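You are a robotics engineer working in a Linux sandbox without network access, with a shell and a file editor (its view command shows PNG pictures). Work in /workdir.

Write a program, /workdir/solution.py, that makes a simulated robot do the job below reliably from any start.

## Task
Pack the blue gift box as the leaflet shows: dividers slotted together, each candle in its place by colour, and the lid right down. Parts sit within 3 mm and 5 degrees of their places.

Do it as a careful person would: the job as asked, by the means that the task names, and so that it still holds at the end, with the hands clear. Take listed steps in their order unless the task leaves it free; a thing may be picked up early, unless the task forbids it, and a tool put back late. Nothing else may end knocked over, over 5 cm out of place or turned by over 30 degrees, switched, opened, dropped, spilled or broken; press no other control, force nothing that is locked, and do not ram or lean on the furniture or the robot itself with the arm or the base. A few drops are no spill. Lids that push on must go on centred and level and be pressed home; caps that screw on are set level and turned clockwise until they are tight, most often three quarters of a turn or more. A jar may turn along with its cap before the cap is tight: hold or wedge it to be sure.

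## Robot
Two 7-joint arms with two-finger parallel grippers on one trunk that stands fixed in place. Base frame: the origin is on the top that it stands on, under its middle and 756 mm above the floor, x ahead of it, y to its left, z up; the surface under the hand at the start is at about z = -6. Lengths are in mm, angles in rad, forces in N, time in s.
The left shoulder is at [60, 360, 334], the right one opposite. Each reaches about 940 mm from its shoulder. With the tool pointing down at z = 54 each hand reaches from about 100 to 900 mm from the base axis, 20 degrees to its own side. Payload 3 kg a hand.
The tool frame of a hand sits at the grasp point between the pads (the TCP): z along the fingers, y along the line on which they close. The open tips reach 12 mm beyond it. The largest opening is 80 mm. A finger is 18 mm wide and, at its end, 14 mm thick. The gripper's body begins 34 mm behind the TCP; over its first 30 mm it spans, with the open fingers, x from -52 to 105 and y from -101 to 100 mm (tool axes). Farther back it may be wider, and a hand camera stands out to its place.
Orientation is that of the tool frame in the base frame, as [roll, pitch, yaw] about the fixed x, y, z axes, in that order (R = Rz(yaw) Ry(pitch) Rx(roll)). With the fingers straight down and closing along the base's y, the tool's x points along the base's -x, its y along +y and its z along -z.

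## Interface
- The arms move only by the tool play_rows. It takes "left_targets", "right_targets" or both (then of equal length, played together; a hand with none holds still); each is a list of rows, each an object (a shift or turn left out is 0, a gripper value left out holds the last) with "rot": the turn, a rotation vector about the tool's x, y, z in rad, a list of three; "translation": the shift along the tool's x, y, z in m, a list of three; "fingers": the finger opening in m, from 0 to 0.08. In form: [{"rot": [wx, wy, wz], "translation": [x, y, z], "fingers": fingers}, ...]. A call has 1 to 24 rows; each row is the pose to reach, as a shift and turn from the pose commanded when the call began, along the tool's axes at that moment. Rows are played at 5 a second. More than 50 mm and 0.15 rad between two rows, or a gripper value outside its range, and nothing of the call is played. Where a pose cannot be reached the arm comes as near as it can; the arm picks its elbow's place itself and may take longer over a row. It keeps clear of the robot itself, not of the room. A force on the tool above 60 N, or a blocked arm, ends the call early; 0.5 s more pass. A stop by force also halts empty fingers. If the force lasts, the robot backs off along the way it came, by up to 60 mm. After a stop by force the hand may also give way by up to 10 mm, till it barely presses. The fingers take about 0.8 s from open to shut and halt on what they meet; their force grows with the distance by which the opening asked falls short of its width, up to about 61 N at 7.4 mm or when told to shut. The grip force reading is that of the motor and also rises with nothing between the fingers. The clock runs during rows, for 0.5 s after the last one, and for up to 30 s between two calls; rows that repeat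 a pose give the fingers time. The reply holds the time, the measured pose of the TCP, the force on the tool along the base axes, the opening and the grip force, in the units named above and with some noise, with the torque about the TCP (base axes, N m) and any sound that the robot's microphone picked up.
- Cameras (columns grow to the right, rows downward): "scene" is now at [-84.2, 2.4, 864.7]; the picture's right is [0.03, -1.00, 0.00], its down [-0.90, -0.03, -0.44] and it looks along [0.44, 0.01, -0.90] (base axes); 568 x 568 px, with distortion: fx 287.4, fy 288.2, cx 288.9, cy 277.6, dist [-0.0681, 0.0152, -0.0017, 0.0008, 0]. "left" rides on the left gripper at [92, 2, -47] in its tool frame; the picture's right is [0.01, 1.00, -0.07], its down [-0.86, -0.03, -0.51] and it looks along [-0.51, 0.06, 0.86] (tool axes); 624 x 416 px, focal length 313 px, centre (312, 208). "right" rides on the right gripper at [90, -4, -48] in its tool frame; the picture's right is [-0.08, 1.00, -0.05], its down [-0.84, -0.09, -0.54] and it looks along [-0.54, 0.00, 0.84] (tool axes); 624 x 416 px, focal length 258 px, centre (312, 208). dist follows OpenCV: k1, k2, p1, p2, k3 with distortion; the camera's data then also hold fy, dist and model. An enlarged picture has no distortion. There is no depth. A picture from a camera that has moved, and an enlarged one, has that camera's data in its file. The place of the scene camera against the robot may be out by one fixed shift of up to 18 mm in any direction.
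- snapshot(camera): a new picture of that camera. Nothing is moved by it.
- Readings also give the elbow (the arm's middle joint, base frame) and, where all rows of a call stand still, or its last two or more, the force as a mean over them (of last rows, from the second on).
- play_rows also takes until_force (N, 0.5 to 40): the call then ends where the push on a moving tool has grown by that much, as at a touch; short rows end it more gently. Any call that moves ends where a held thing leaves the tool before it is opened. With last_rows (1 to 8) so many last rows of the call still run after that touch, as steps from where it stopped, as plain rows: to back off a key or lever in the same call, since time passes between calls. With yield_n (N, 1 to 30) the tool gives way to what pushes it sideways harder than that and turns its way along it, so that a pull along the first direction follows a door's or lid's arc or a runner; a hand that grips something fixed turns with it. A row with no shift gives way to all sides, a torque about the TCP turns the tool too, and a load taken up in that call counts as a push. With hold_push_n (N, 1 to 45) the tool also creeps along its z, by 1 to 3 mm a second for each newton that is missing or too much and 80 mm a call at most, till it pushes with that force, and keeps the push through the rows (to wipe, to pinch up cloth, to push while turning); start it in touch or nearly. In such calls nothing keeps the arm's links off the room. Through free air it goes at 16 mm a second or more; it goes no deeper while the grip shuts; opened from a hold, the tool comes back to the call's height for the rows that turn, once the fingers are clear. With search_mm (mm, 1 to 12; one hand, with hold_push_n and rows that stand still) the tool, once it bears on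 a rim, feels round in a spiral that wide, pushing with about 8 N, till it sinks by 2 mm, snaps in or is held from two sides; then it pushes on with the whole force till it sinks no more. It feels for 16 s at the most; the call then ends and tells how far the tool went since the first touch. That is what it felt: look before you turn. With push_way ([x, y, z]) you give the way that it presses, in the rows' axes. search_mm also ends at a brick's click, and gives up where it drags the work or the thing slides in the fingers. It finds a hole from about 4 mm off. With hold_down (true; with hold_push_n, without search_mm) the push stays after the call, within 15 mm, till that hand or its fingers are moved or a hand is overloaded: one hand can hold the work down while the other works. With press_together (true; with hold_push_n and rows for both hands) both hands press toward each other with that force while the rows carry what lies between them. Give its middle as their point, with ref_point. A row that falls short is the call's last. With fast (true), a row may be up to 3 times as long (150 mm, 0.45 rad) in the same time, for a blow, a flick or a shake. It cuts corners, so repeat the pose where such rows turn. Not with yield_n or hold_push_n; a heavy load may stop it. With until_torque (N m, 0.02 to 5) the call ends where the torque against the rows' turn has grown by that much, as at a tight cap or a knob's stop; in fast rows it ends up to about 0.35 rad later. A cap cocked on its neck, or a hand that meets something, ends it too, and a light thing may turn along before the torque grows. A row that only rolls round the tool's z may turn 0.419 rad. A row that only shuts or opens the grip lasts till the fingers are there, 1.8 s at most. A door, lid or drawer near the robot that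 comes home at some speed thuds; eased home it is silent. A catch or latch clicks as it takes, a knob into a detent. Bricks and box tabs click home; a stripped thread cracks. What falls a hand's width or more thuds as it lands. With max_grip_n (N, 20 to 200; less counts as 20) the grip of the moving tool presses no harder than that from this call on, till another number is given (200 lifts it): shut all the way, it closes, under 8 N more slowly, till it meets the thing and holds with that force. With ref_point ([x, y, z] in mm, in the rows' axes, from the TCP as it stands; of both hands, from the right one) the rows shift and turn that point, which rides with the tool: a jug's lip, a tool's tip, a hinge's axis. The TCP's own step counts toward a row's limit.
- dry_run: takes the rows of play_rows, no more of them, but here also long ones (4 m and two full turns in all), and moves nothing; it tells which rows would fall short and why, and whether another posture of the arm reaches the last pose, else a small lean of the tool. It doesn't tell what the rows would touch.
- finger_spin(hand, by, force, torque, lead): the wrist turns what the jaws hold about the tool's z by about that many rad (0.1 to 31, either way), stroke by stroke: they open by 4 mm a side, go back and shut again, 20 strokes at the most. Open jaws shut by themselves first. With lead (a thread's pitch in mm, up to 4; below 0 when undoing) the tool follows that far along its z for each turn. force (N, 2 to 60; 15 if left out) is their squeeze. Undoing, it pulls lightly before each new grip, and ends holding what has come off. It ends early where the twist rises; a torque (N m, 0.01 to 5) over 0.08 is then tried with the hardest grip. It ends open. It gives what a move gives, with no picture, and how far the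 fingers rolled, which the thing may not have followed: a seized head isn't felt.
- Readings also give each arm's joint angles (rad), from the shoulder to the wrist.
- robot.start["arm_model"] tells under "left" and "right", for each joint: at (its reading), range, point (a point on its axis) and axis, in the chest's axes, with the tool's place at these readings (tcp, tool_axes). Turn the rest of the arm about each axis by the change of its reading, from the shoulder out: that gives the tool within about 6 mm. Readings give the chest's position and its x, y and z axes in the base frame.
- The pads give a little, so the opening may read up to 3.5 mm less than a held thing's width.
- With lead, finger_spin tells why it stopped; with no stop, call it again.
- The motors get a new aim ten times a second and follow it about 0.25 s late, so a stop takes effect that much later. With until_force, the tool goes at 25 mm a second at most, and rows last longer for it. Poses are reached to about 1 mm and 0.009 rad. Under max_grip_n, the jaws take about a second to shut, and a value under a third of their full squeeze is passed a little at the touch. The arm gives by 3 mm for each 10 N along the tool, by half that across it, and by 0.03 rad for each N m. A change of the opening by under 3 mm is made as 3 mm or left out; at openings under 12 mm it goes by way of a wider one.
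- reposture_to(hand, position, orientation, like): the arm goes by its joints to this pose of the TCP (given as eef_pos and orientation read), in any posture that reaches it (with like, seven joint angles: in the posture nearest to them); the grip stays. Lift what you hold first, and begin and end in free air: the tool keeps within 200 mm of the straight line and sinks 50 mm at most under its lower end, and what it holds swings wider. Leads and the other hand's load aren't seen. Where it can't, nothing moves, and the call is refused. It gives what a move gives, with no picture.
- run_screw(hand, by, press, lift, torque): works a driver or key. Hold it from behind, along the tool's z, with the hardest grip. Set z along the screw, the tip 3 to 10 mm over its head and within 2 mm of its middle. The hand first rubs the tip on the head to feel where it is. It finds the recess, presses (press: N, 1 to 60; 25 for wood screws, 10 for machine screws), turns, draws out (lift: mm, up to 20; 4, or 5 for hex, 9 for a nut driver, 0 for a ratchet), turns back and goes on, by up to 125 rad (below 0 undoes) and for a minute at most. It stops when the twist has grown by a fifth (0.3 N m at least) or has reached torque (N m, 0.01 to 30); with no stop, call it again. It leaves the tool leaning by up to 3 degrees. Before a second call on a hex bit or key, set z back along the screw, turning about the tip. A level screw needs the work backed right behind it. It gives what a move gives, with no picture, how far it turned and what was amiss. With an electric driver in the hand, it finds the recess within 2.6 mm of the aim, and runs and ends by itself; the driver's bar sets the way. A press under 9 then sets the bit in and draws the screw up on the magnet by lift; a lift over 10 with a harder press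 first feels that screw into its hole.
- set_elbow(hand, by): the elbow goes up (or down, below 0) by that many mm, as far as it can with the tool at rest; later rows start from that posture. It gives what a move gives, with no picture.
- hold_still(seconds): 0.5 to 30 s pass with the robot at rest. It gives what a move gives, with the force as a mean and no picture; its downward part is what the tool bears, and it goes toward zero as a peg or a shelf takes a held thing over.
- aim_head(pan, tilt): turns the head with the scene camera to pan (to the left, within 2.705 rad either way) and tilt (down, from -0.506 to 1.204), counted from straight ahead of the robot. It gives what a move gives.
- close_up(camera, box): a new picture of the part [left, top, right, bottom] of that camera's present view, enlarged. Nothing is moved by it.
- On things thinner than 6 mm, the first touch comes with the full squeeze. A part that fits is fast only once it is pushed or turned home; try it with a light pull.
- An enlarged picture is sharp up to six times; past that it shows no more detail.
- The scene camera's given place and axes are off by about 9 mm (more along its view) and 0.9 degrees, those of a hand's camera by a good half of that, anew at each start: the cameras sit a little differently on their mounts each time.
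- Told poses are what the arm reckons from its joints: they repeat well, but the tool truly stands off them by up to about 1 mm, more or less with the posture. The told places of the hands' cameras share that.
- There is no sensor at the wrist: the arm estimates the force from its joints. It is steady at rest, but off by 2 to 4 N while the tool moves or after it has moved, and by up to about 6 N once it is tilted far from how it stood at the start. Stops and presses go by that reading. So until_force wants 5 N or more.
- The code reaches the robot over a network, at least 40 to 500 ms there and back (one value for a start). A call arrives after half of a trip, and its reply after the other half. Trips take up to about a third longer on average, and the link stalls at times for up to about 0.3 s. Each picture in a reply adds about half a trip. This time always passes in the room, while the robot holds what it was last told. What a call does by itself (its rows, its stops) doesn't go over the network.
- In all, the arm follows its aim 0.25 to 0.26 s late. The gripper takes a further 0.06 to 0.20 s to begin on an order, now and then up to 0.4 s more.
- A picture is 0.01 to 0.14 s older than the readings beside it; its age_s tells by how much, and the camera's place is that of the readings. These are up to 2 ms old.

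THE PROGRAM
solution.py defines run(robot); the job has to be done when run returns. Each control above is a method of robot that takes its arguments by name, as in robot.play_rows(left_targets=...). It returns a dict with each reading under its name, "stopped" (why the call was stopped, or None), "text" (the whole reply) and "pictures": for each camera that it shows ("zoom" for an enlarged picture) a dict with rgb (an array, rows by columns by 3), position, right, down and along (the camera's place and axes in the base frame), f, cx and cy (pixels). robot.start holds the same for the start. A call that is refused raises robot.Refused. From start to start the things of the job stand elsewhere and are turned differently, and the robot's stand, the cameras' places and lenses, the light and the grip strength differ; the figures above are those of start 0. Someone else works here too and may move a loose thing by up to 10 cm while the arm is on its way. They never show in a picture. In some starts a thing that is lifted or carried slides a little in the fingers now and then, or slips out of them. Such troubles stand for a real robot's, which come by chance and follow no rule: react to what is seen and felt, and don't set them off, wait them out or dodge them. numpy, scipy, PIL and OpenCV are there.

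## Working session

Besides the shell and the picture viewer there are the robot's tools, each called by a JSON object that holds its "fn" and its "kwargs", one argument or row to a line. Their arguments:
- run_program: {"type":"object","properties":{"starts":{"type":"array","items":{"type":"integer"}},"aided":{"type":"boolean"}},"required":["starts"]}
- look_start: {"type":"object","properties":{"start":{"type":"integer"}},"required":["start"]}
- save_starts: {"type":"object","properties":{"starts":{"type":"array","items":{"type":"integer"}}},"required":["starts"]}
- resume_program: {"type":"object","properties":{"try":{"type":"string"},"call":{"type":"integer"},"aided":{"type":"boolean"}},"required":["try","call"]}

Start 0 reads:
time: 0.0
left_eef_pos: [601.7, 193.3, 295.0]
left_orientation: [-3.142, 0.0, 3.142]
left_ft_force: [0.0, 0.0, 0.0]
left_torque: [0.0, 0.0, 0.0]
left_finger_gap: 80.0
left_gripper_force: 0.0
left_joint angles: [0.237, 0.094, 0.063, 2.051, -0.007, 0.998, 0.304]
left_elbow: [166.9, 329.1, 641.0]
right_eef_pos: [519.2, -336.0, 300.8]
right_orientation: [3.141, -0.002, -3.14]
right_ft_force: [0.0, 0.0, 0.0]
right_torque: [0.0, 0.0, 0.0]
right_finger_gap: 80.0
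right_gripper_force: 0.1
right_joint angles: [0.024, -0.225, 0.026, 2.405, 0.007, 0.963, 0.045]
right_elbow: [70.0, -358.0, 660.1]
chest position: [0.1, 0.1, 333.9]
chest axes: [[1.0, 0.0002, 0.0], [-0.0002, 1.0, 0.0], [0.0, 0.0, 1.0]]
head pan, tilt: [0.033, 1.112]
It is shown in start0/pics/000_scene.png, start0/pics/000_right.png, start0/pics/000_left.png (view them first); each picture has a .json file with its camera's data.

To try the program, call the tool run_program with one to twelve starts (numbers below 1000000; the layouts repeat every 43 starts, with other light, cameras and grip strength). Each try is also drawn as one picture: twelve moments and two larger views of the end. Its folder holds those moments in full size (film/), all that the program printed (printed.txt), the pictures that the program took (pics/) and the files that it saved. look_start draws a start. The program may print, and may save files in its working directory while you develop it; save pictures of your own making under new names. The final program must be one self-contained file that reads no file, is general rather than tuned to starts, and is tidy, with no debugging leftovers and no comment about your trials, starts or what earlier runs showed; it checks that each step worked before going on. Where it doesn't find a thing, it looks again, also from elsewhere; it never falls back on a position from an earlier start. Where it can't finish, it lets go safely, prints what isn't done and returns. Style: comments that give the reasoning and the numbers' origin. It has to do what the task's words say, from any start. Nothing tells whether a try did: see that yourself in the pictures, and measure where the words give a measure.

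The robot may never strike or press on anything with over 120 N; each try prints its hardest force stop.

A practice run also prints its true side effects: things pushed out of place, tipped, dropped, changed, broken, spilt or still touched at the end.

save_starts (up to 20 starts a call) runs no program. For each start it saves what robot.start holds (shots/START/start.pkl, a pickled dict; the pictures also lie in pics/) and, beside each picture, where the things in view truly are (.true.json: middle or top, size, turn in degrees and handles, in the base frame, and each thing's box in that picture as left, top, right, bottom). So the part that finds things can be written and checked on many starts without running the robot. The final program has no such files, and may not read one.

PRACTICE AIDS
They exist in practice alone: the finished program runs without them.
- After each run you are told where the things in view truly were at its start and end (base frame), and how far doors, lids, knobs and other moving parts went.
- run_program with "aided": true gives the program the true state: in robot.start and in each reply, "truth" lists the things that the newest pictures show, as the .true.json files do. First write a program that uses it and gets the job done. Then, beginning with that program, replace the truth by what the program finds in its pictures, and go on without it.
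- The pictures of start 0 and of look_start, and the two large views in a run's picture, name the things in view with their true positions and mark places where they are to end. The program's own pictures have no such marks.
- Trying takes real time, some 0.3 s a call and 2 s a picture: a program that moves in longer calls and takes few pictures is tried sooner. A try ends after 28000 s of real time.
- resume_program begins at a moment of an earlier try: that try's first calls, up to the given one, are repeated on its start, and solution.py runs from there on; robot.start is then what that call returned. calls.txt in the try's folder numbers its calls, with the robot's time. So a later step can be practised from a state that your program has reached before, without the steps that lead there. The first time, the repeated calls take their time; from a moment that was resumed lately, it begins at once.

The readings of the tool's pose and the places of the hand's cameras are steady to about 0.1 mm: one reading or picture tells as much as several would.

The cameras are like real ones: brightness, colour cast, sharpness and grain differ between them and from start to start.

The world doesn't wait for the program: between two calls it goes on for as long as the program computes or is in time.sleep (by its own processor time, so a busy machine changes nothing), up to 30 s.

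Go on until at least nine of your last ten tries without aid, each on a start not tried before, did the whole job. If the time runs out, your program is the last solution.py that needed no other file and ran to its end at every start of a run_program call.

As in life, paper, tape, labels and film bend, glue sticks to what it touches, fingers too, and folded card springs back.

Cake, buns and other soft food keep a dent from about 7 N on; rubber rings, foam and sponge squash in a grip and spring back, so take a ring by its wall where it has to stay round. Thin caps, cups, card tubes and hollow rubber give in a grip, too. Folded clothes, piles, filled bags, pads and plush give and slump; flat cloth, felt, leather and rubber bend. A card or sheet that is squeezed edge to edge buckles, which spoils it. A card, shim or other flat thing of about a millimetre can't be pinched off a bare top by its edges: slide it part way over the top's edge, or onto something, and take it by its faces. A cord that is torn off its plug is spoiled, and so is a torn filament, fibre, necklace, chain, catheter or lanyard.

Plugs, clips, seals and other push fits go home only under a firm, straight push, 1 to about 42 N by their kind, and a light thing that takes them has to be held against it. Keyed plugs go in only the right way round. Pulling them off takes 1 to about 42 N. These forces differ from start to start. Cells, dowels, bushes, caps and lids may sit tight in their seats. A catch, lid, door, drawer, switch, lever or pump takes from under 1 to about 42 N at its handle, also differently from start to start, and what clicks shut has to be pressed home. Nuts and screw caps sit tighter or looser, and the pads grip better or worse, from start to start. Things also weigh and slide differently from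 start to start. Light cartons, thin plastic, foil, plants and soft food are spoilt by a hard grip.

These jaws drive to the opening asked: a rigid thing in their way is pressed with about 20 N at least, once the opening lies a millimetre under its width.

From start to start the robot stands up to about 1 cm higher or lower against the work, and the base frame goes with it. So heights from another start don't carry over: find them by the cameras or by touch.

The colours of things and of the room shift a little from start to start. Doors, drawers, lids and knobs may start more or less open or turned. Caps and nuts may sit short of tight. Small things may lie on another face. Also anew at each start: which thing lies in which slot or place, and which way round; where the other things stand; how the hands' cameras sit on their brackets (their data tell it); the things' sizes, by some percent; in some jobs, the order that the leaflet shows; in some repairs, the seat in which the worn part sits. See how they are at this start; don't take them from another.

```bash
cd /workdir; ls -laR . | head -50; cat start0/pics/*.json; nproc; python3 -c "import cv2, scipy, numpy; print(cv2.__version__, scipy.__version__, numpy.__version__)"
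```

```text
.:
total 16
drwxr-xr-x  4 agent agent 4096 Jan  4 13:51 .
drwxr-xr-x 22 root  root  4096 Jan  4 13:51 ..
drwxr-xr-x  2 agent agent 4096 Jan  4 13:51 pics
drwxr-xr-x  3 agent agent 4096 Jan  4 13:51 start0

./pics:
total 8
drwxr-xr-x 2 agent agent 4096 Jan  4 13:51 .
drwxr-xr-x 4 agent agent 4096 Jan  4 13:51 ..

./start0:
total 12
drwxr-xr-x 3 agent agent 4096 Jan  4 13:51 .
drwxr-xr-x 4 agent agent 4096 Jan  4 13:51 ..
drwxr-xr-x 2 agent agent 4096 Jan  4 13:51 pics

./start0/pics:
total 1120
drwxr-xr-x 2 agent agent   4096 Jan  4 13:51 .
drwxr-xr-x 3 agent agent   4096 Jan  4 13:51 ..
-rw-r--r-- 1 agent agent    194 Jan  1  1970 000_left.json
-rw-r--r-- 1 agent agent 305594 Jan  1  1970 000_left.png
-rw-r--r-- 1 agent agent    197 Jan  1  1970 000_right.json
-rw-r--r-- 1 agent agent 366565 Jan  1  1970 000_right.png
-rw-r--r-- 1 agent agent    272 Jan  1  1970 000_scene.json
-rw-r--r-- 1 agent agent 447418 Jan  1  1970 000_scene.png
{"position": [509.3, 196.6, 342.5], "right": [-0.0046, 0.9978, 0.066], "down": [0.8602, -0.0298, 0.509], "along": [0.5099, 0.0591, -0.8583], "f": 313.1, "cx": 312.0, "cy": 208.0, "age_s": 0.036}{"position": [428.9, -339.6, 349.8], "right": [0.0805, 0.9957, 0.0461], "down": [0.8386, -0.0927, 0.5367], "along": [0.5386, -0.0046, -0.8425], "f": 257.7, "cx": 312.0, "cy": 208.0, "age_s": 0.027}{"position": [-84.2, 2.4, 864.7], "right": [0.0329, -0.9995, 0.0], "down": [-0.8963, -0.0295, -0.4424], "along": [0.4422, 0.0146, -0.8968], "f": 287.4, "cx": 288.9, "cy": 277.6, "fy": 288.2, "dist": [-0.0681, 0.0152, -0.0017, 0.0008, 0], "model": "radial", "age_s": 0.036}2
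4.12.0 1.16.1 2.3.5
```

View /workdir/start0/pics/000_scene.png

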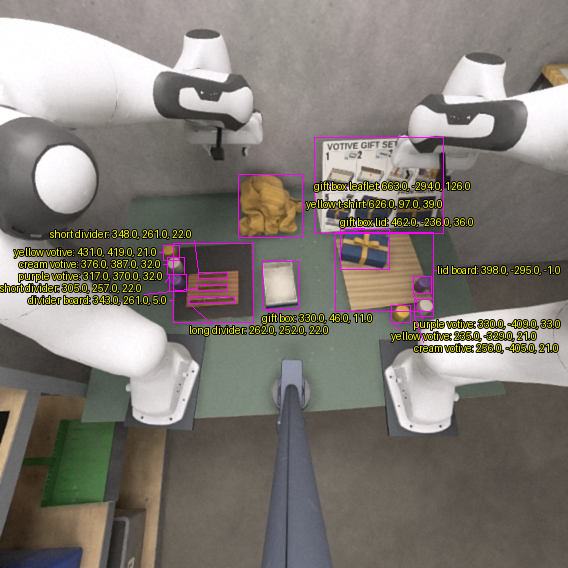

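View /workdir/start0/pics/000_right.png

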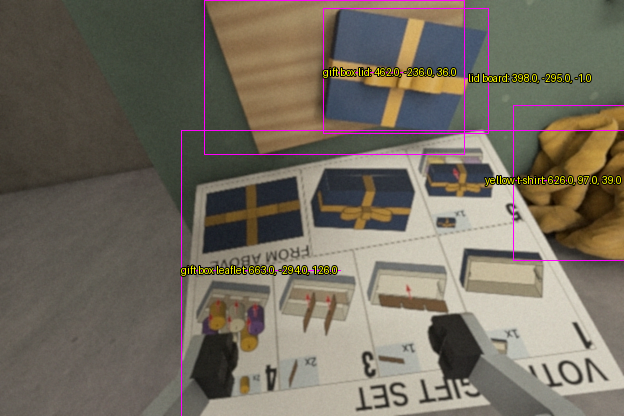

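View /workdir/start0/pics/000_left.png

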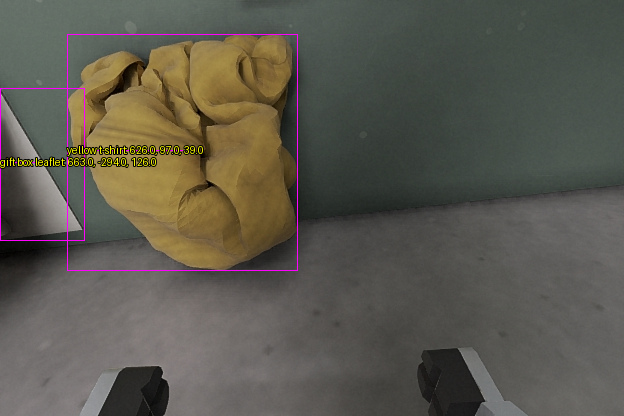

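{"fn": "save_starts", "kwargs": {
  "starts": [0,1,2,3,4,5,6,7,8,9,10,11,12,13,14,15,16,17,18,19]
}}

```text
shots/0: start.pkl, pics/000_scene.true.json, pics/000_right.true.json, pics/000_left.true.json
shots/1: start.pkl, pics/000_scene.true.json, pics/000_right.true.json, pics/000_left.true.json
shots/2: start.pkl, pics/000_scene.true.json, pics/000_right.true.json, pics/000_left.true.json
shots/3: start.pkl, pics/000_scene.true.json, pics/000_right.true.json, pics/000_left.true.json
shots/4: start.pkl, pics/000_scene.true.json, pics/000_right.true.json, pics/000_left.true.json
shots/5: start.pkl, pics/000_scene.true.json, pics/000_right.true.json, pics/000_left.true.json
shots/6: start.pkl, pics/000_scene.true.json, pics/000_right.true.json, pics/000_left.true.json
shots/7: start.pkl, pics/000_scene.true.json, pics/000_right.true.json, pics/000_left.true.json
shots/8: start.pkl, pics/000_scene.true.json, pics/000_right.true.json, pics/000_left.true.json
shots/9: start.pkl, pics/000_scene.true.json, pics/000_right.true.json, pics/000_left.true.json
shots/10: start.pkl, pics/000_scene.true.json, pics/000_right.true.json, pics/000_left.true.json
shots/11: start.pkl, pics/000_scene.true.json, pics/000_right.true.json, pics/000_left.true.json
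shots/12: start.pkl, pics/000_scene.true.json, pics/000_right.true.json, pics/000_left.true.json
shots/13: start.pkl, pics/000_scene.true.json, pics/000_right.true.json, pics/000_left.true.json
shots/14: start.pkl, pics/000_scene.true.json, pics/000_right.true.json, pics/000_left.true.json
shots/15: start.pkl, pics/000_scene.true.json, pics/000_right.true.json, pics/000_left.true.json
shots/16: start.pkl, pics/000_scene.true.json, pics/000_right.true.json, pics/000_left.true.json
shots/17: start.pkl, pics/000_scene.true.json, pics/000_right.true.json, pics/000_left.true.json
shots/18: start.pkl, pics/000_scene.true.json, pics/000_right.true.json, pics/000_left.true.json
shots/19: start.pkl, pics/000_scene.true.json, pics/000_right.true.json, pics/000_left.true.json
```

```bash
cd /workdir; ls shots shots/0 shots/0/pics; cat shots/0/pics/*scene.true.json
```

```text
shots:
0
1
10
11
12
13
14
15
16
17
18
19
2
3
4
5
6
7
8
9

shots/0:
pics
start.pkl

shots/0/pics:
000_left.json
000_left.png
000_left.true.json
000_right.json
000_right.png
000_right.true.json
000_scene.json
000_scene.png
000_scene.true.json
{"time_s": 0.0, "things": [{"name": "gift box", "centre": [330.0, 46.0, 11.0], "size": [148.0, 101.0, 35.0], "yaw": -172.0, "tilt": 0, "foot_top_z": [-6.0, 28.0], "box": [262, 261, 298, 309]}, {"name": "long divider", "centre": [262.0, 252.0, 22.0], "size": [136.0, 2.0, 31.0], "yaw": 96.0, "tilt": 0, "foot_top_z": [7.0, 38.0], "box": [189, 296, 234, 303]}, {"name": "short divider", "centre": [305.0, 257.0, 22.0], "size": [90.0, 2.0, 31.0], "yaw": 96.0, "tilt": 0, "foot_top_z": [7.0, 38.0], "box": [197, 285, 227, 290]}, {"name": "short divider", "centre": [348.0, 261.0, 22.0], "size": [90.0, 2.0, 31.0], "yaw": 96.0, "tilt": 0, "foot_top_z": [7.0, 38.0], "box": [198, 272, 227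, 278]}, {"name": "purple votive", "centre": [330.0, -409.0, 33.0], "size": [39.0, 39.0, 56.0], "yaw": 140.0, "tilt": 0, "foot_top_z": [5.0, 61.0], "box": [413, 276, 431, 293]}, {"name": "cream votive", "centre": [376.0, 387.0, 32.0], "size": [39.0, 39.0, 56.0], "yaw": -93.0, "tilt": 0, "foot_top_z": [4.0, 60.0], "box": [167, 257, 184, 274]}, {"name": "yellow votive", "centre": [431.0, 419.0, 21.0], "size": [39.0, 39.0, 56.0], "yaw": -80.0, "tilt": 0, "foot_top_z": [-6.0, 49.0], "box": [163, 245, 179, 260]}, {"name": "yellow votive", "centre": [235.0, -329.0, 21.0], "size": [39.0, 39.0, 56.0], "yaw": -56.0, "tilt": 0, "foot_top_z": [-6.0, 49.0], "box": [391, 305, 410, 322]}, {"name": "cream votive", "centre": [256.0, -405.0, 21.0], "size": [39.0, 39.0, 56.0], "yaw": 78.0, "tilt": 0, "foot_top_z": [-6.0, 49.0], "box": [414, 299, 433, 316]}, {"name": "purple votive", "centre": [317.0, 370.0, 32.0], "size": [39.0, 39.0, 56.0], "yaw": -25.0, "tilt": 0, "foot_top_z": [4.0, 60.0], "box": [169, 274, 186, 291]}, {"name": "gift box lid", "centre": [462.0, -236.0, 36.0], "size": [148.0, 101.0, 63.0], "yaw": -101.0, "tilt": 0, "foot_top_z": [5.0, 68.0], "box": [340, 229, 389, 269]}, {"name": "gift box leaflet", "centre": [663.0, -294.0, 126.0], "size": [420.0, 193.0, 265.0], "yaw": -84.0, "tilt": 0, "foot_top_z": [-6.0, 259.0], "box": [314, 137, 443, 233]}, {"name": "yellow t-shirt", "centre": [626.0, 97.0, 39.0], "corners": [[554.0, -5.0, -2.0], [682.0, -16.0, 3.0], [706.0, 190.0, 62.0], [522.0, 189.0, 8.0]], "top_z": 134.0, "own_corners": [[525.0, 130.0, -5.0], [558.0, 115.0, -5.0], [533.0, 49.0, 24.0], [533.0, 62.0, -3.0]], "lies_open": 0.12, "neck": [686.0, 80.0, 72.0], "box": [238, 174, 302, 237]}, {"name": "lid board", "centre": [398.0, -295.0, -1.0], "size": [268.0, 265.0, 11.0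], "yaw": -82.0, "tilt": 0, "foot_top_z": [-6.0, 5.0], "box": [335, 232, 433, 311]}, {"name": "divider board", "centre": [343.0, 261.0, 5.0], "size": [250.0, 269.0, 22.0], "yaw": -84.0, "tilt": 0, "foot_top_z": [-6.0, 16.0], "box": [173, 243, 253, 322]}]}
```

```bash
cd /workdir; cat > show_truth.py <<'E'
import json,sys,glob
for s in sys.argv[1:]:
    seen={}
    for c in ['scene','left','right']:
        try: t=json.load(open(f'shots/{s}/pics/000_{c}.true.json'))
        except: continue
        for th in t['things']:
            seen[(th['name'],tuple(th.get('centre',[])))]=th
    print('==',s)
    for th in seen.values():
        print('  ',th['name'],th.get('centre'),th.get('size'),th.get('yaw'),th.get('tilt'),th.get('foot_top_z'))
E
python3 show_truth.py 1 2 3 4 5 6 7
python3 - <<'E'
import pickle,numpy as np
from PIL import Image
d=pickle.load(open('shots/0/start.pkl','rb'))
for k,v in d.items():
    if k!='pictures': print(k,v)
print({k:{a:(b.shape if a=='rgb' else b) for a,b in v.items()} for k,v in d['pictures'].items()})
ims=[np.array(Image.open(f'shots/{s}/pics/000_scene.png').convert('RGB'))[100:420,60:508] for s in range(20)]
Image.fromarray(np.vstack([np.hstack(ims[i*4:i*4+4]) for i in range(5)])).save('m.png')
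E
```

```text
== 1
   gift box [394.0, 32.0, 15.0] [154.0, 105.0, 36.0] -58.0 0 [-3.0, 33.0]
   long divider [273.0, 316.0, 27.0] [141.0, 2.0, 32.0] 94.0 0 [11.0, 43.0]
   short divider [318.0, 319.0, 27.0] [93.0, 2.0, 32.0] 94.0 0 [11.0, 43.0]
   short divider [363.0, 322.0, 27.0] [93.0, 2.0, 32.0] 94.0 0 [11.0, 43.0]
   purple votive [195.0, -197.0, 26.0] [41.0, 41.0, 58.0] -137.0 0 [-3.0, 55.0]
   cream votive [485.0, 259.0, 37.0] [41.0, 41.0, 58.0] -37.0 0 [8.0, 66.0]
   yellow votive [285.0, -371.0, 37.0] [41.0, 41.0, 58.0] -137.0 0 [8.0, 66.0]
   yellow votive [249.0, -317.0, 37.0] [41.0, 41.0, 58.0] -3.0 0 [8.0, 66.0]
   cream votive [443.0, 234.0, 37.0] [41.0, 41.0, 58.0] -136.0 0 [8.0, 66.0]
   purple votive [367.0, 194.0, 37.0] [41.0, 41.0, 58.0] -94.0 0 [8.0, 66.0]
   gift box lid [450.0, -268.0, 40.0] [154.0, 105.0, 65.0] 114.0 0 [8.0, 73.0]
   gift box leaflet [646.0, -338.0, 129.0] [420.0, 193.0, 265.0] -88.0 0 [-3.0, 262.0]
   yellow t-shirt [634.0, 63.0, 42.0] None None None None
   lid board [380.0, -287.0, 2.0] [259.0, 275.0, 11.0] -88.0 0 [-3.0, 8.0]
   divider board [358.0, 321.0, 8.0] [259.0, 279.0, 23.0] -86.0 0 [-3.0, 20.0]
== 2
   gift box [381.0, 7.0, 16.0] [148.0, 102.0, 35.0] 49.0 0 [-2.0, 33.0]
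   long divider [237.0, 282.0, 27.0] [137.0, 2.0, 31.0] 110.0 0 [12.0, 43.0]
   short divider [278.0, 297.0, 27.0] [90.0, 2.0, 31.0] 110.0 0 [12.0, 43.0]
   short divider [319.0, 311.0, 27.0] [90.0, 2.0, 31.0] 110.0 0 [12.0, 43.0]
   cream votive [372.0, 346.0, 37.0] [39.0, 39.0, 56.0] 91.0 0 [9.0, 65.0]
   purple votive [387.0, 226.0, 37.0] [39.0, 39.0, 56.0] 48.0 0 [9.0, 65.0]
   yellow votive [306.0, -162.0, 36.0] [39.0, 39.0, 56.0] 139.0 0 [8.0, 64.0]
   yellow votive [176.0, -241.0, 26.0] [39.0, 39.0, 56.0] -102.0 0 [-2.0, 54.0]
   purple votive [270.0, -214.0, 36.0] [39.0, 39.0, 56.0] -49.0 0 [8.0, 64.0]
   cream votive [401.0, 424.0, 37.0] [39.0, 39.0, 56.0] 79.0 0 [9.0, 65.0]
   gift box lid [407.0, -222.0, 40.0] [148.0, 102.0, 63.0] -98.0 0 [8.0, 72.0]
   yellow t-shirt [600.0, 95.0, 44.0] None None None None
   gift box leaflet [637.0, -317.0, 131.0] [420.0, 193.0, 265.0] -85.0 0 [-2.0, 264.0]
   divider board [315.0, 309.0, 9.0] [250.0, 270.0, 22.0] -70.0 0 [-2.0, 20.0]
   lid board [381.0, -278.0, 3.0] [267.0, 268.0, 10.0] -84.0 0 [-2.0, 8.0]
== 3
   gift box [414.0, 16.0, 8.0] [150.0, 103.0, 35.0] -94.0 0 [-9.0, 26.0]
   long divider [285.0, 322.0, 20.0] [138.0, 2.0, 31.0] 90.0 0 [4.0, 36.0]
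   short divider [329.0, 322.0, 20.0] [91.0, 2.0, 31.0] 90.0 0 [4.0, 36.0]
   short divider [373.0, 322.0, 20.0] [91.0, 2.0, 31.0] 90.0 0 [4.0, 36.0]
   purple votive [402.0, 215.0, 30.0] [40.0, 40.0, 56.0] -38.0 0 [2.0, 58.0]
   cream votive [349.0, 445.0, 30.0] [40.0, 40.0, 56.0] 84.0 0 [2.0, 58.0]
   yellow votive [274.0, -362.0, 30.0] [40.0, 40.0, 56.0] -151.0 0 [1.0, 58.0]
   yellow votive [213.0, -148.0, 19.0] [40.0, 40.0, 56.0] 110.0 0 [-9.0, 47.0]
   cream votive [213.0, -227.0, 19.0] [40.0, 40.0, 56.0] -63.0 0 [-9.0, 47.0]
   purple votive [434.0, 423.0, 30.0] [40.0, 40.0, 56.0] 147.0 0 [2.0, 58.0]
   gift box lid [454.0, -239.0, 33.0] [150.0, 103.0, 64.0] -74.0 0 [1.0, 65.0]
   gift box leaflet [657.0, -286.0, 123.0] [420.0, 193.0, 265.0] -86.0 0 [-9.0, 256.0]
   yellow t-shirt [630.0, 114.0, 37.0] None None None None
   lid board [390.0, -261.0, -4.0] [250.0, 275.0, 11.0] -89.0 0 [-9.0, 2.0]
   divider board [368.0, 322.0, 2.0] [253.0, 272.0, 22.0] -90.0 0 [-9.0, 13.0]
== 4
   gift box [319.0, 87.0, 13.0] [147.0, 100.0, 34.0] -74.0 0 [-4.0, 30.0]
   long divider [261.0, 342.0, 24.0] [135.0, 2.0, 30.0] 87.0 0 [9.0, 39.0]
   short divider [304.0, 340.0, 24.0] [89.0, 2.0, 30.0] 87.0 0 [9.0, 39.0]
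   short divider [346.0, 338.0, 24.0] [89.0, 2.0, 30.0] 87.0 0 [9.0, 39.0]
   purple votive [201.0, -212.0, 34.0] [39.0, 39.0, 55.0] 131.0 0 [7.0, 62.0]
   cream votive [452.0, 404.0, 34.0] [39.0, 39.0, 55.0] -40.0 0 [6.0, 61.0]
   yellow votive [455.0, 322.0, 34.0] [39.0, 39.0, 55.0] -173.0 0 [6.0, 61.0]
   yellow votive [210.0, -128.0, 34.0] [39.0, 39.0, 55.0] 71.0 0 [7.0, 62.0]
   cream votive [199.0, -285.0, 34.0] [39.0, 39.0, 55.0] 145.0 0 [7.0, 62.0]
   purple votive [304.0, 232.0, 34.0] [39.0, 39.0, 55.0] 89.0 0 [6.0, 61.0]
   gift box lid [372.0, -245.0, 38.0] [147.0, 100.0, 62.0] 15.0 0 [7.0, 69.0]
   gift box leaflet [590.0, -313.0, 128.0] [420.0, 193.0, 265.0] -94.0 0 [-4.0, 261.0]
   yellow t-shirt [613.0, 105.0, 41.0] None None None None
   lid board [327.0, -223.0, 1.0] [241.0, 280.0, 11.0] -95.0 0 [-4.0, 7.0]
   divider board [342.0, 338.0, 6.0] [247.0, 266.0, 22.0] -93.0 0 [-4.0, 17.0]
== 5
   gift box [355.0, -92.0, 17.0] [154.0, 105.0, 36.0] 136.0 0 [-1.0, 35.0]
   long divider [307.0, 255.0, 29.0] [142.0, 2.0, 32.0] 72.0 0 [13.0, 45.0]
   short divider [350.0, 242.0, 29.0] [93.0, 2.0, 32.0] 72.0 0 [13.0, 45.0]
   short divider [392.0, 228.0, 29.0] [93.0, 2.0, 32.0] 72.0 0 [13.0, 45.0]
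   cream votive [564.0, 370.0, 19.0] [41.0, 41.0, 58.0] -18.0 90 [-5.0, 43.0]
   purple votive [198.0, -406.0, 38.0] [41.0, 41.0, 58.0] -65.0 0 [9.0, 67.0]
   yellow votive [593.0, 242.0, 19.0] [41.0, 41.0, 58.0] -112.0 90 [-9.0, 48.0]
   yellow votive [220.0, -307.0, 38.0] [41.0, 41.0, 58.0] -170.0 0 [10.0, 67.0]
   purple votive [386.0, 360.0, 39.0] [41.0, 41.0, 58.0] -1.0 0 [10.0, 68.0]
   cream votive [171.0, -206.0, 20.0] [41.0, 41.0, 58.0] 85.0 90 [-8.0, 48.0]
   gift box lid [400.0, -346.0, 42.0] [154.0, 105.0, 66.0] 83.0 0 [10.0, 75.0]
   yellow t-shirt [637.0, -7.0, 45.0] None None None None
   divider board [388.0, 230.0, 11.0] [260.0, 280.0, 23.0] -108.0 0 [-1.0, 22.0]
   gift box leaflet [592.0, -419.0, 132.0] [420.0, 193.0, 265.0] -96.0 0 [-1.0, 264.0]
   lid board [338.0, -341.0, 4.0] [268.0, 261.0, 10.0] -101.0 0 [-1.0, 10.0]
== 6
   gift box [301.0, 19.0, 11.0] [144.0, 99.0, 34.0] -149.0 0 [-6.0, 28.0]
   long divider [252.0, 358.0, 22.0] [133.0, 2.0, 30.0] 95.0 0 [7.0, 37.0]
   short divider [294.0, 361.0, 22.0] [87.0, 2.0, 30.0] 95.0 0 [7.0, 37.0]
   short divider [336.0, 364.0, 22.0] [87.0, 2.0, 30.0] 95.0 0 [7.0, 37.0]
   cream votive [266.0, -240.0, 33.0] [38.0, 38.0, 54.0] 82.0 0 [5.0, 60.0]
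   purple votive [372.0, 405.0, 31.0] [38.0, 38.0, 54.0] 82.0 0 [4.0, 59.0]
   yellow votive [458.0, 359.0, 31.0] [38.0, 38.0, 54.0] 46.0 0 [4.0, 59.0]
   yellow votive [142.0, -241.0, 13.0] [38.0, 38.0, 54.0] -89.0 90 [-10.0, 35.0]
   purple votive [286.0, 191.0, 13.0] [38.0, 38.0, 54.0] -175.0 90 [-8.0, 35.0]
   cream votive [219.0, -327.0, 33.0] [38.0, 38.0, 54.0] 0.0 0 [5.0, 60.0]
   gift box lid [372.0, -280.0, 36.0] [144.0, 99.0, 61.0] 1.0 0 [5.0, 67.0]
   gift box leaflet [602.0, -307.0, 127.0] [420.0, 193.0, 265.0] -89.0 0 [-6.0, 259.0]
   yellow t-shirt [600.0, 94.0, 40.0] None None None None
   divider board [331.0, 364.0, 5.0] [243.0, 262.0, 22.0] -85.0 0 [-6.0, 16.0]
   lid board [342.0, -294.0, 0.0] [268.0, 280.0, 11.0] -87.0 0 [-6.0, 5.0]
== 7
   gift box [230.0, -54.0, 10.0] [153.0, 105.0, 36.0] -122.0 0 [-7.0, 28.0]
   long divider [210.0, 240.0, 22.0] [141.0, 2.0, 32.0] 97.0 0 [6.0, 38.0]
   short divider [254.0, 246.0, 22.0] [93.0, 2.0, 32.0] 97.0 0 [6.0, 38.0]
   short divider [298.0, 251.0, 22.0] [93.0, 2.0, 32.0] 97.0 0 [6.0, 38.0]
   cream votive [417.0, 362.0, 32.0] [41.0, 41.0, 58.0] 116.0 0 [3.0, 61.0]
   purple votive [146.0, -216.0, 21.0] [41.0, 41.0, 58.0] -137.0 0 [-7.0, 50.0]
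   yellow votive [391.0, 142.0, 32.0] [41.0, 41.0, 58.0] -117.0 0 [3.0, 61.0]
   yellow votive [194.0, -309.0, 32.0] [41.0, 41.0, 58.0] -152.0 0 [3.0, 61.0]
   purple votive [343.0, 341.0, 32.0] [41.0, 41.0, 58.0] 12.0 0 [3.0, 61.0]
   cream votive [224.0, -226.0, 32.0] [41.0, 41.0, 58.0] 8.0 0 [3.0, 61.0]
   gift box lid [386.0, -336.0, 36.0] [153.0, 105.0, 65.0] 136.0 0 [3.0, 68.0]
   yellow t-shirt [577.0, 41.0, 38.0] None None None None
   divider board [294.0, 251.0, 4.0] [258.0, 278.0, 23.0] -83.0 0 [-7.0, 15.0]
   gift box leaflet [597.0, -360.0, 125.0] [420.0, 193.0, 265.0] -87.0 0 [-7.0, 258.0]
stopped None
text time: 0.0
left_eef_pos: [601.7, 193.3, 295.0]
left_orientation: [-3.142, 0.0, 3.142]
left_ft_force: [0.0, 0.0, 0.0]
left_torque: [0.0, 0.0, 0.0]
left_finger_gap: 80.0
left_gripper_force: 0.0
left_joint angles: [0.237, 0.094, 0.063, 2.051, -0.007, 0.998, 0.304]
left_elbow: [166.9, 329.1, 641.0]
right_eef_pos: [519.2, -336.0, 300.8]
right_orientation: [3.141, -0.002, -3.14]
right_ft_force: [0.0, 0.0, 0.0]
right_torque: [0.0, 0.0, 0.0]
right_finger_gap: 80.0
right_gripper_force: 0.1
right_joint angles: [0.024, -0.225, 0.026, 2.405, 0.007, 0.963, 0.045]
right_elbow: [70.0, -358.0, 660.1]
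chest position: [0.1, 0.1, 333.9]
chest axes: [[1.0, 0.0002, 0.0], [-0.0002, 1.0, 0.0], [0.0, 0.0, 1.0]]
head pan, tilt: [0.033, 1.112]
time 0.0
left_eef_pos [601.7, 193.3, 295.0]
left_orientation [-3.142, 0.0, 3.142]
left_ft_force [0.0, 0.0, 0.0]
left_torque [0.0, 0.0, 0.0]
left_finger_gap 80.0
left_gripper_force 0.0
left_joint angles [0.237, 0.094, 0.063, 2.051, -0.007, 0.998, 0.304]
left_elbow [166.9, 329.1, 641.0]
right_eef_pos [519.2, -336.0, 300.8]
right_orientation [3.141, -0.002, -3.14]
right_ft_force [0.0, 0.0, 0.0]
right_torque [0.0, 0.0, 0.0]
right_finger_gap 80.0
right_gripper_force 0.1
right_joint angles [0.024, -0.225, 0.026, 2.405, 0.007, 0.963, 0.045]
right_elbow [70.0, -358.0, 660.1]
chest position [0.1, 0.1, 333.9]
chest axes [[1.0, 0.0002, 0.0], [-0.0002, 1.0, 0.0], [0.0, 0.0, 1.0]]
head pan, tilt [0.033, 1.112]
arm_model {'left': {'at': [0.23667, 0.09372, 0.06336, 2.05059, -0.00733, 0.99833, 0.30386], 'range': [[-2.86234, 2.86234], [-1.72788, 1.72788], [-2.86234, 2.86234], [0.10472, 3.03687], [-2.86234, 2.86234], [-0.57596, 3.12414], [-3.64774, 2.07694]], 'point': [[60.0, 360.0, 0.0], [60.0, 360.0, 0.0], [88.8, 353.1, 314.6], [167.2, 328.8, 306.9], [518.0, 219.5, 168.0], [518.0, 219.5, 168.0], [601.9, 193.2, 60.9]], 'axis': [[0.0, 0.0, -1.0], [0.2344, 0.9721, 0.0], [-0.091, 0.0219, -0.9956], [0.2953, 0.9554, -0.0059], [-0.8017, 0.2511, 0.5424], [0.299, 0.9542, 0.0002], [0.0007, -0.0004, 1.0]], 'slides': [False, False, False, False, False, False, False], 'tcp': [601.8, 193.3, -39.1], 'tool_axes': [[-1.0, -0.0001, 0.0007], [-0.0001, 1.0, 0.0004], [-0.0007, 0.0004, -1.0]]}, 'right': {'at': [0.02513, -0.22462, 0.02601, 2.40506, 0.00611, 0.9629, 0.04573], 'range': [[-2.86234, 2.86234], [-1.72788, 1.72788], [-2.86234, 2.86234], [0.10472, 3.03687], [-2.86234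, 2.86234], [-0.57596, 3.12414], [-3.64774, 2.07694]], 'point': [[60.0, -360.0, 0.0], [60.0, -360.0, 0.0], [-10.4, -361.8, 308.1], [70.0, -357.6, 326.5], [431.6, -340.2, 174.2], [431.6, -340.2, 174.2], [519.3, -336.2, 67.0]], 'axis': [[0.0, 0.0, 1.0], [-0.0251, 0.9997, 0.0], [-0.2226, -0.0056, 0.9749], [-0.0505, 0.9987, -0.0058], [0.8189, 0.0381, -0.5726], [-0.047, 0.9989, -0.0008], [-0.0019, -0.0009, -1.0]], 'slides': [False, False, False, False, False, False, False], 'tcp': [519.1, -336.2, -33.0], 'tool_axes': [[-1.0, -0.0013, 0.0019], [-0.0013, 1.0, -0.0009], [-0.0019, -0.0009, -1.0]]}}
{'scene': {'position': array([-84.2,   2.4, 864.7]), 'right': array([ 0.0329, -0.9995,  0.    ]), 'down': array([-0.8963, -0.0295, -0.4424]), 'along': array([ 0.4422,  0.0146, -0.8968]), 'f': 287.4, 'cx': 288.9, 'cy': 277.6, 'fy': 288.2, 'dist': array([-0.0681,  0.0152, -0.0017,  0.0008,  0.    ]), 'model': 'radial', 'age_s': 0.036, 'rgb': (568, 568, 3)}, 'right': {'position': array([ 428.9, -339.6,  349.8]), 'right': array([0.0805, 0.9957, 0.0461]), 'down': array([ 0.8386, -0.0927,  0.5367]), 'along': array([ 0.5386, -0.0046, -0.8425]), 'f': 257.7, 'cx': 312.0, 'cy': 208.0, 'age_s': 0.027, 'rgb': (416, 624, 3)}, 'left': {'position': array([509.3, 196.6, 342.5]), 'right': array([-0.0046,  0.9978,  0.066 ]), 'down': array([ 0.8602, -0.0298,  0.509 ]), 'along': array([ 0.5099,  0.0591, -0.8583]), 'f': 313.1, 'cx': 312.0, 'cy': 208.0, 'age_s': 0.036, 'rgb': (416, 624, 3)}}
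```

View /workdir/m.png

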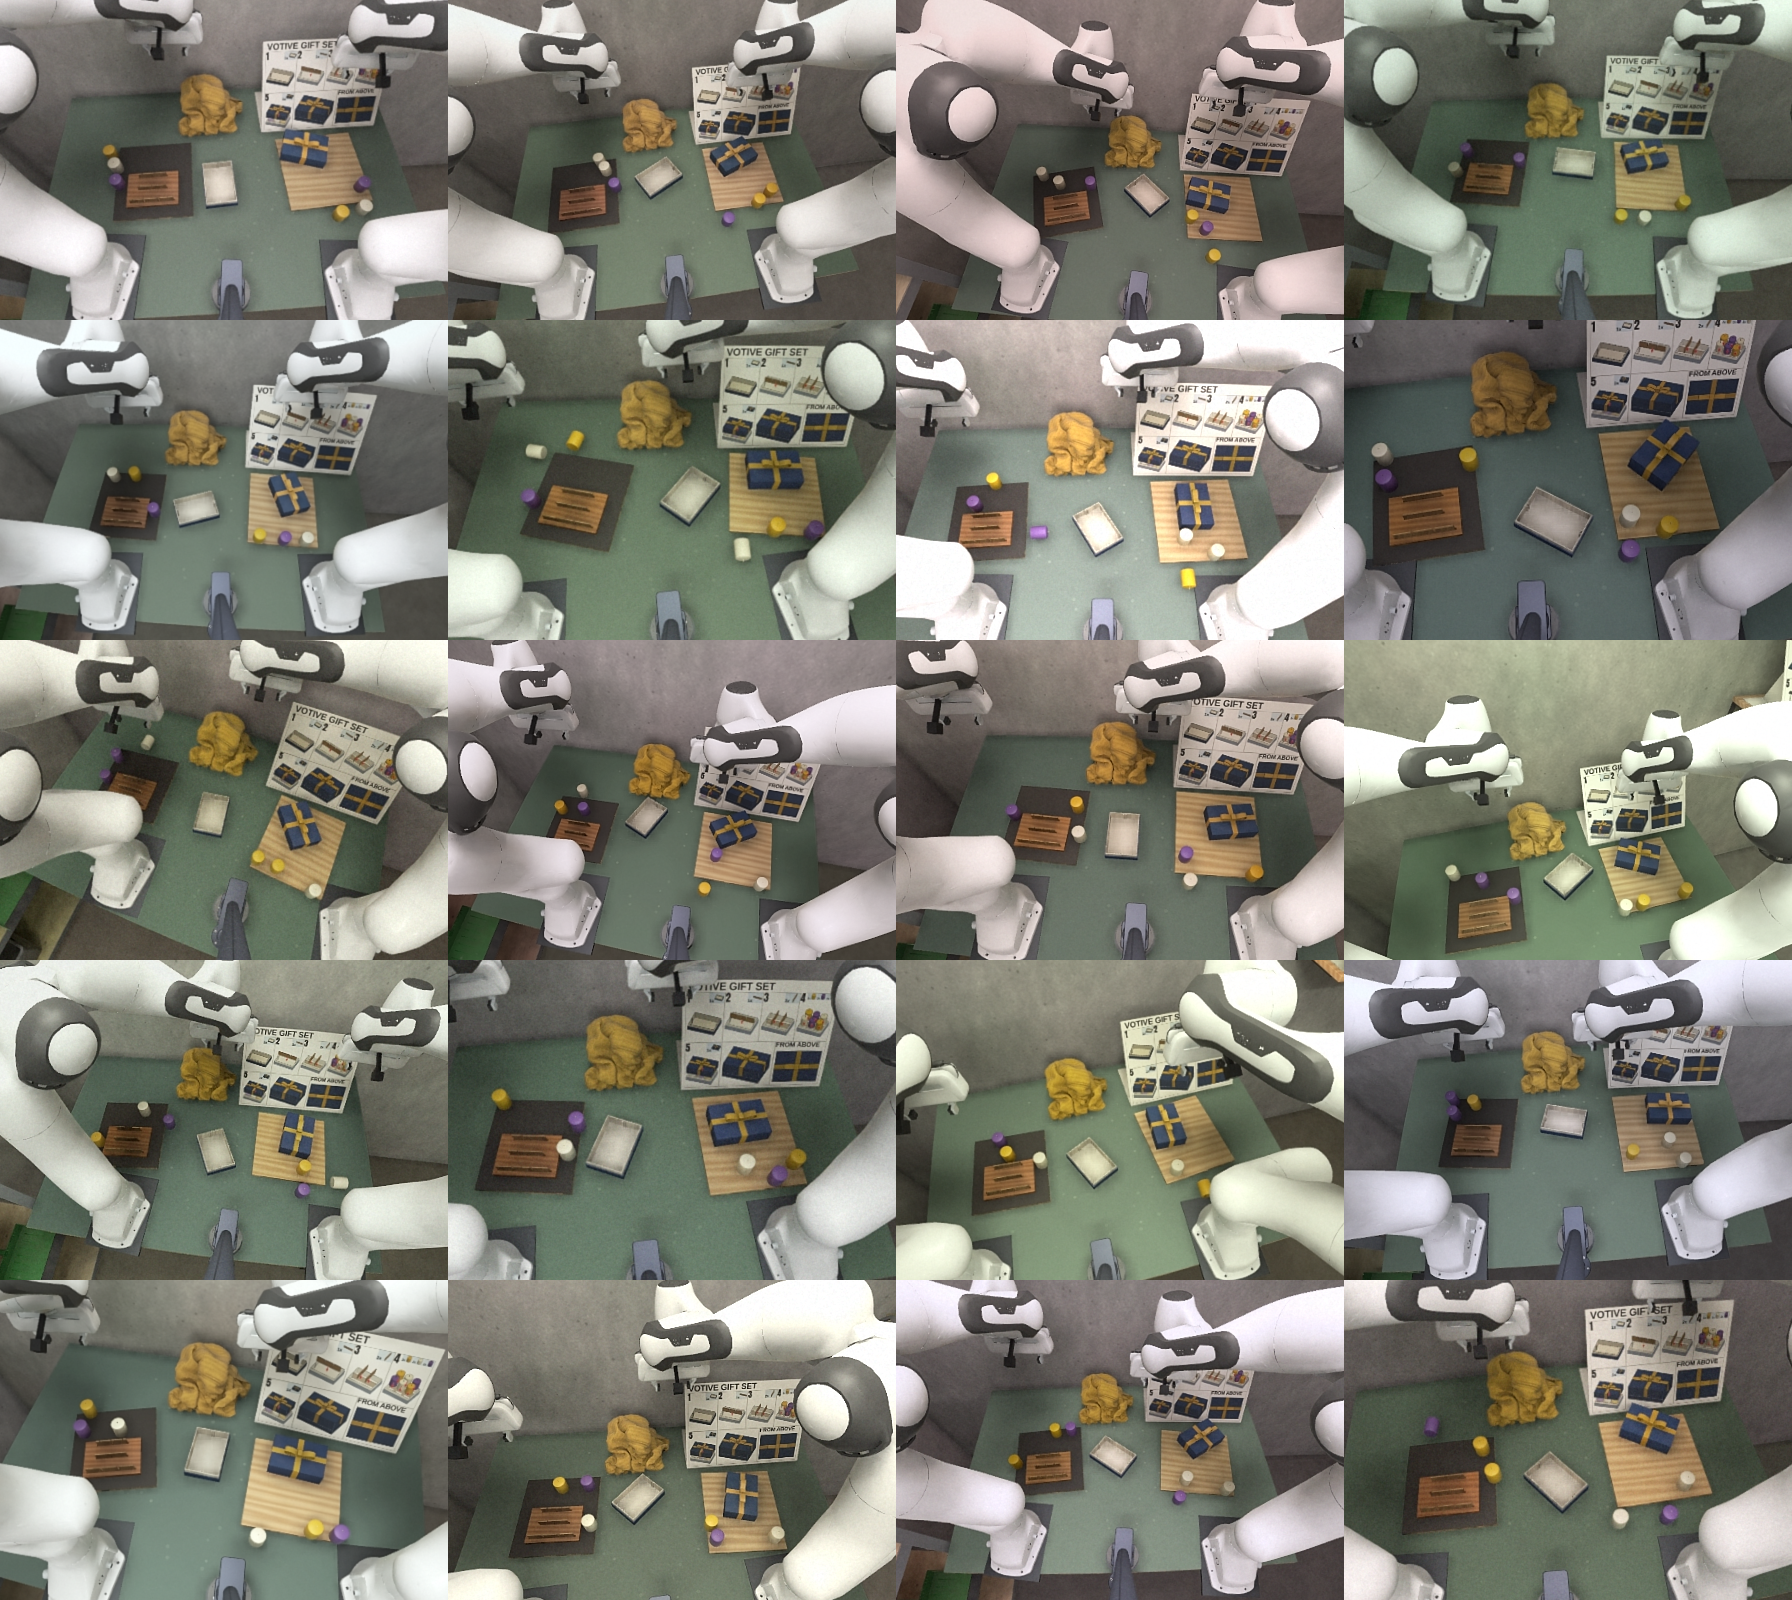

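{"fn": "save_starts", "kwargs": {
  "starts": [20,21,22,23,24,25,26,27,28,29,30]
}}

```text
shots/20: start.pkl, pics/000_scene.true.json, pics/000_right.true.json, pics/000_left.true.json
shots/21: start.pkl, pics/000_scene.true.json, pics/000_right.true.json, pics/000_left.true.json
shots/22: start.pkl, pics/000_scene.true.json, pics/000_right.true.json, pics/000_left.true.json
shots/23: start.pkl, pics/000_scene.true.json, pics/000_right.true.json, pics/000_left.true.json
shots/24: start.pkl, pics/000_scene.true.json, pics/000_right.true.json, pics/000_left.true.json
shots/25: start.pkl, pics/000_scene.true.json, pics/000_right.true.json, pics/000_left.true.json
shots/26: start.pkl, pics/000_scene.true.json, pics/000_right.true.json, pics/000_left.true.json
shots/27: start.pkl, pics/000_scene.true.json, pics/000_right.true.json, pics/000_left.true.json
shots/28: start.pkl, pics/000_scene.true.json, pics/000_right.true.json, pics/000_left.true.json
shots/29: start.pkl, pics/000_scene.true.json, pics/000_right.true.json, pics/000_left.true.json
shots/30: start.pkl, pics/000_scene.true.json, pics/000_right.true.json, pics/000_left.true.json
```

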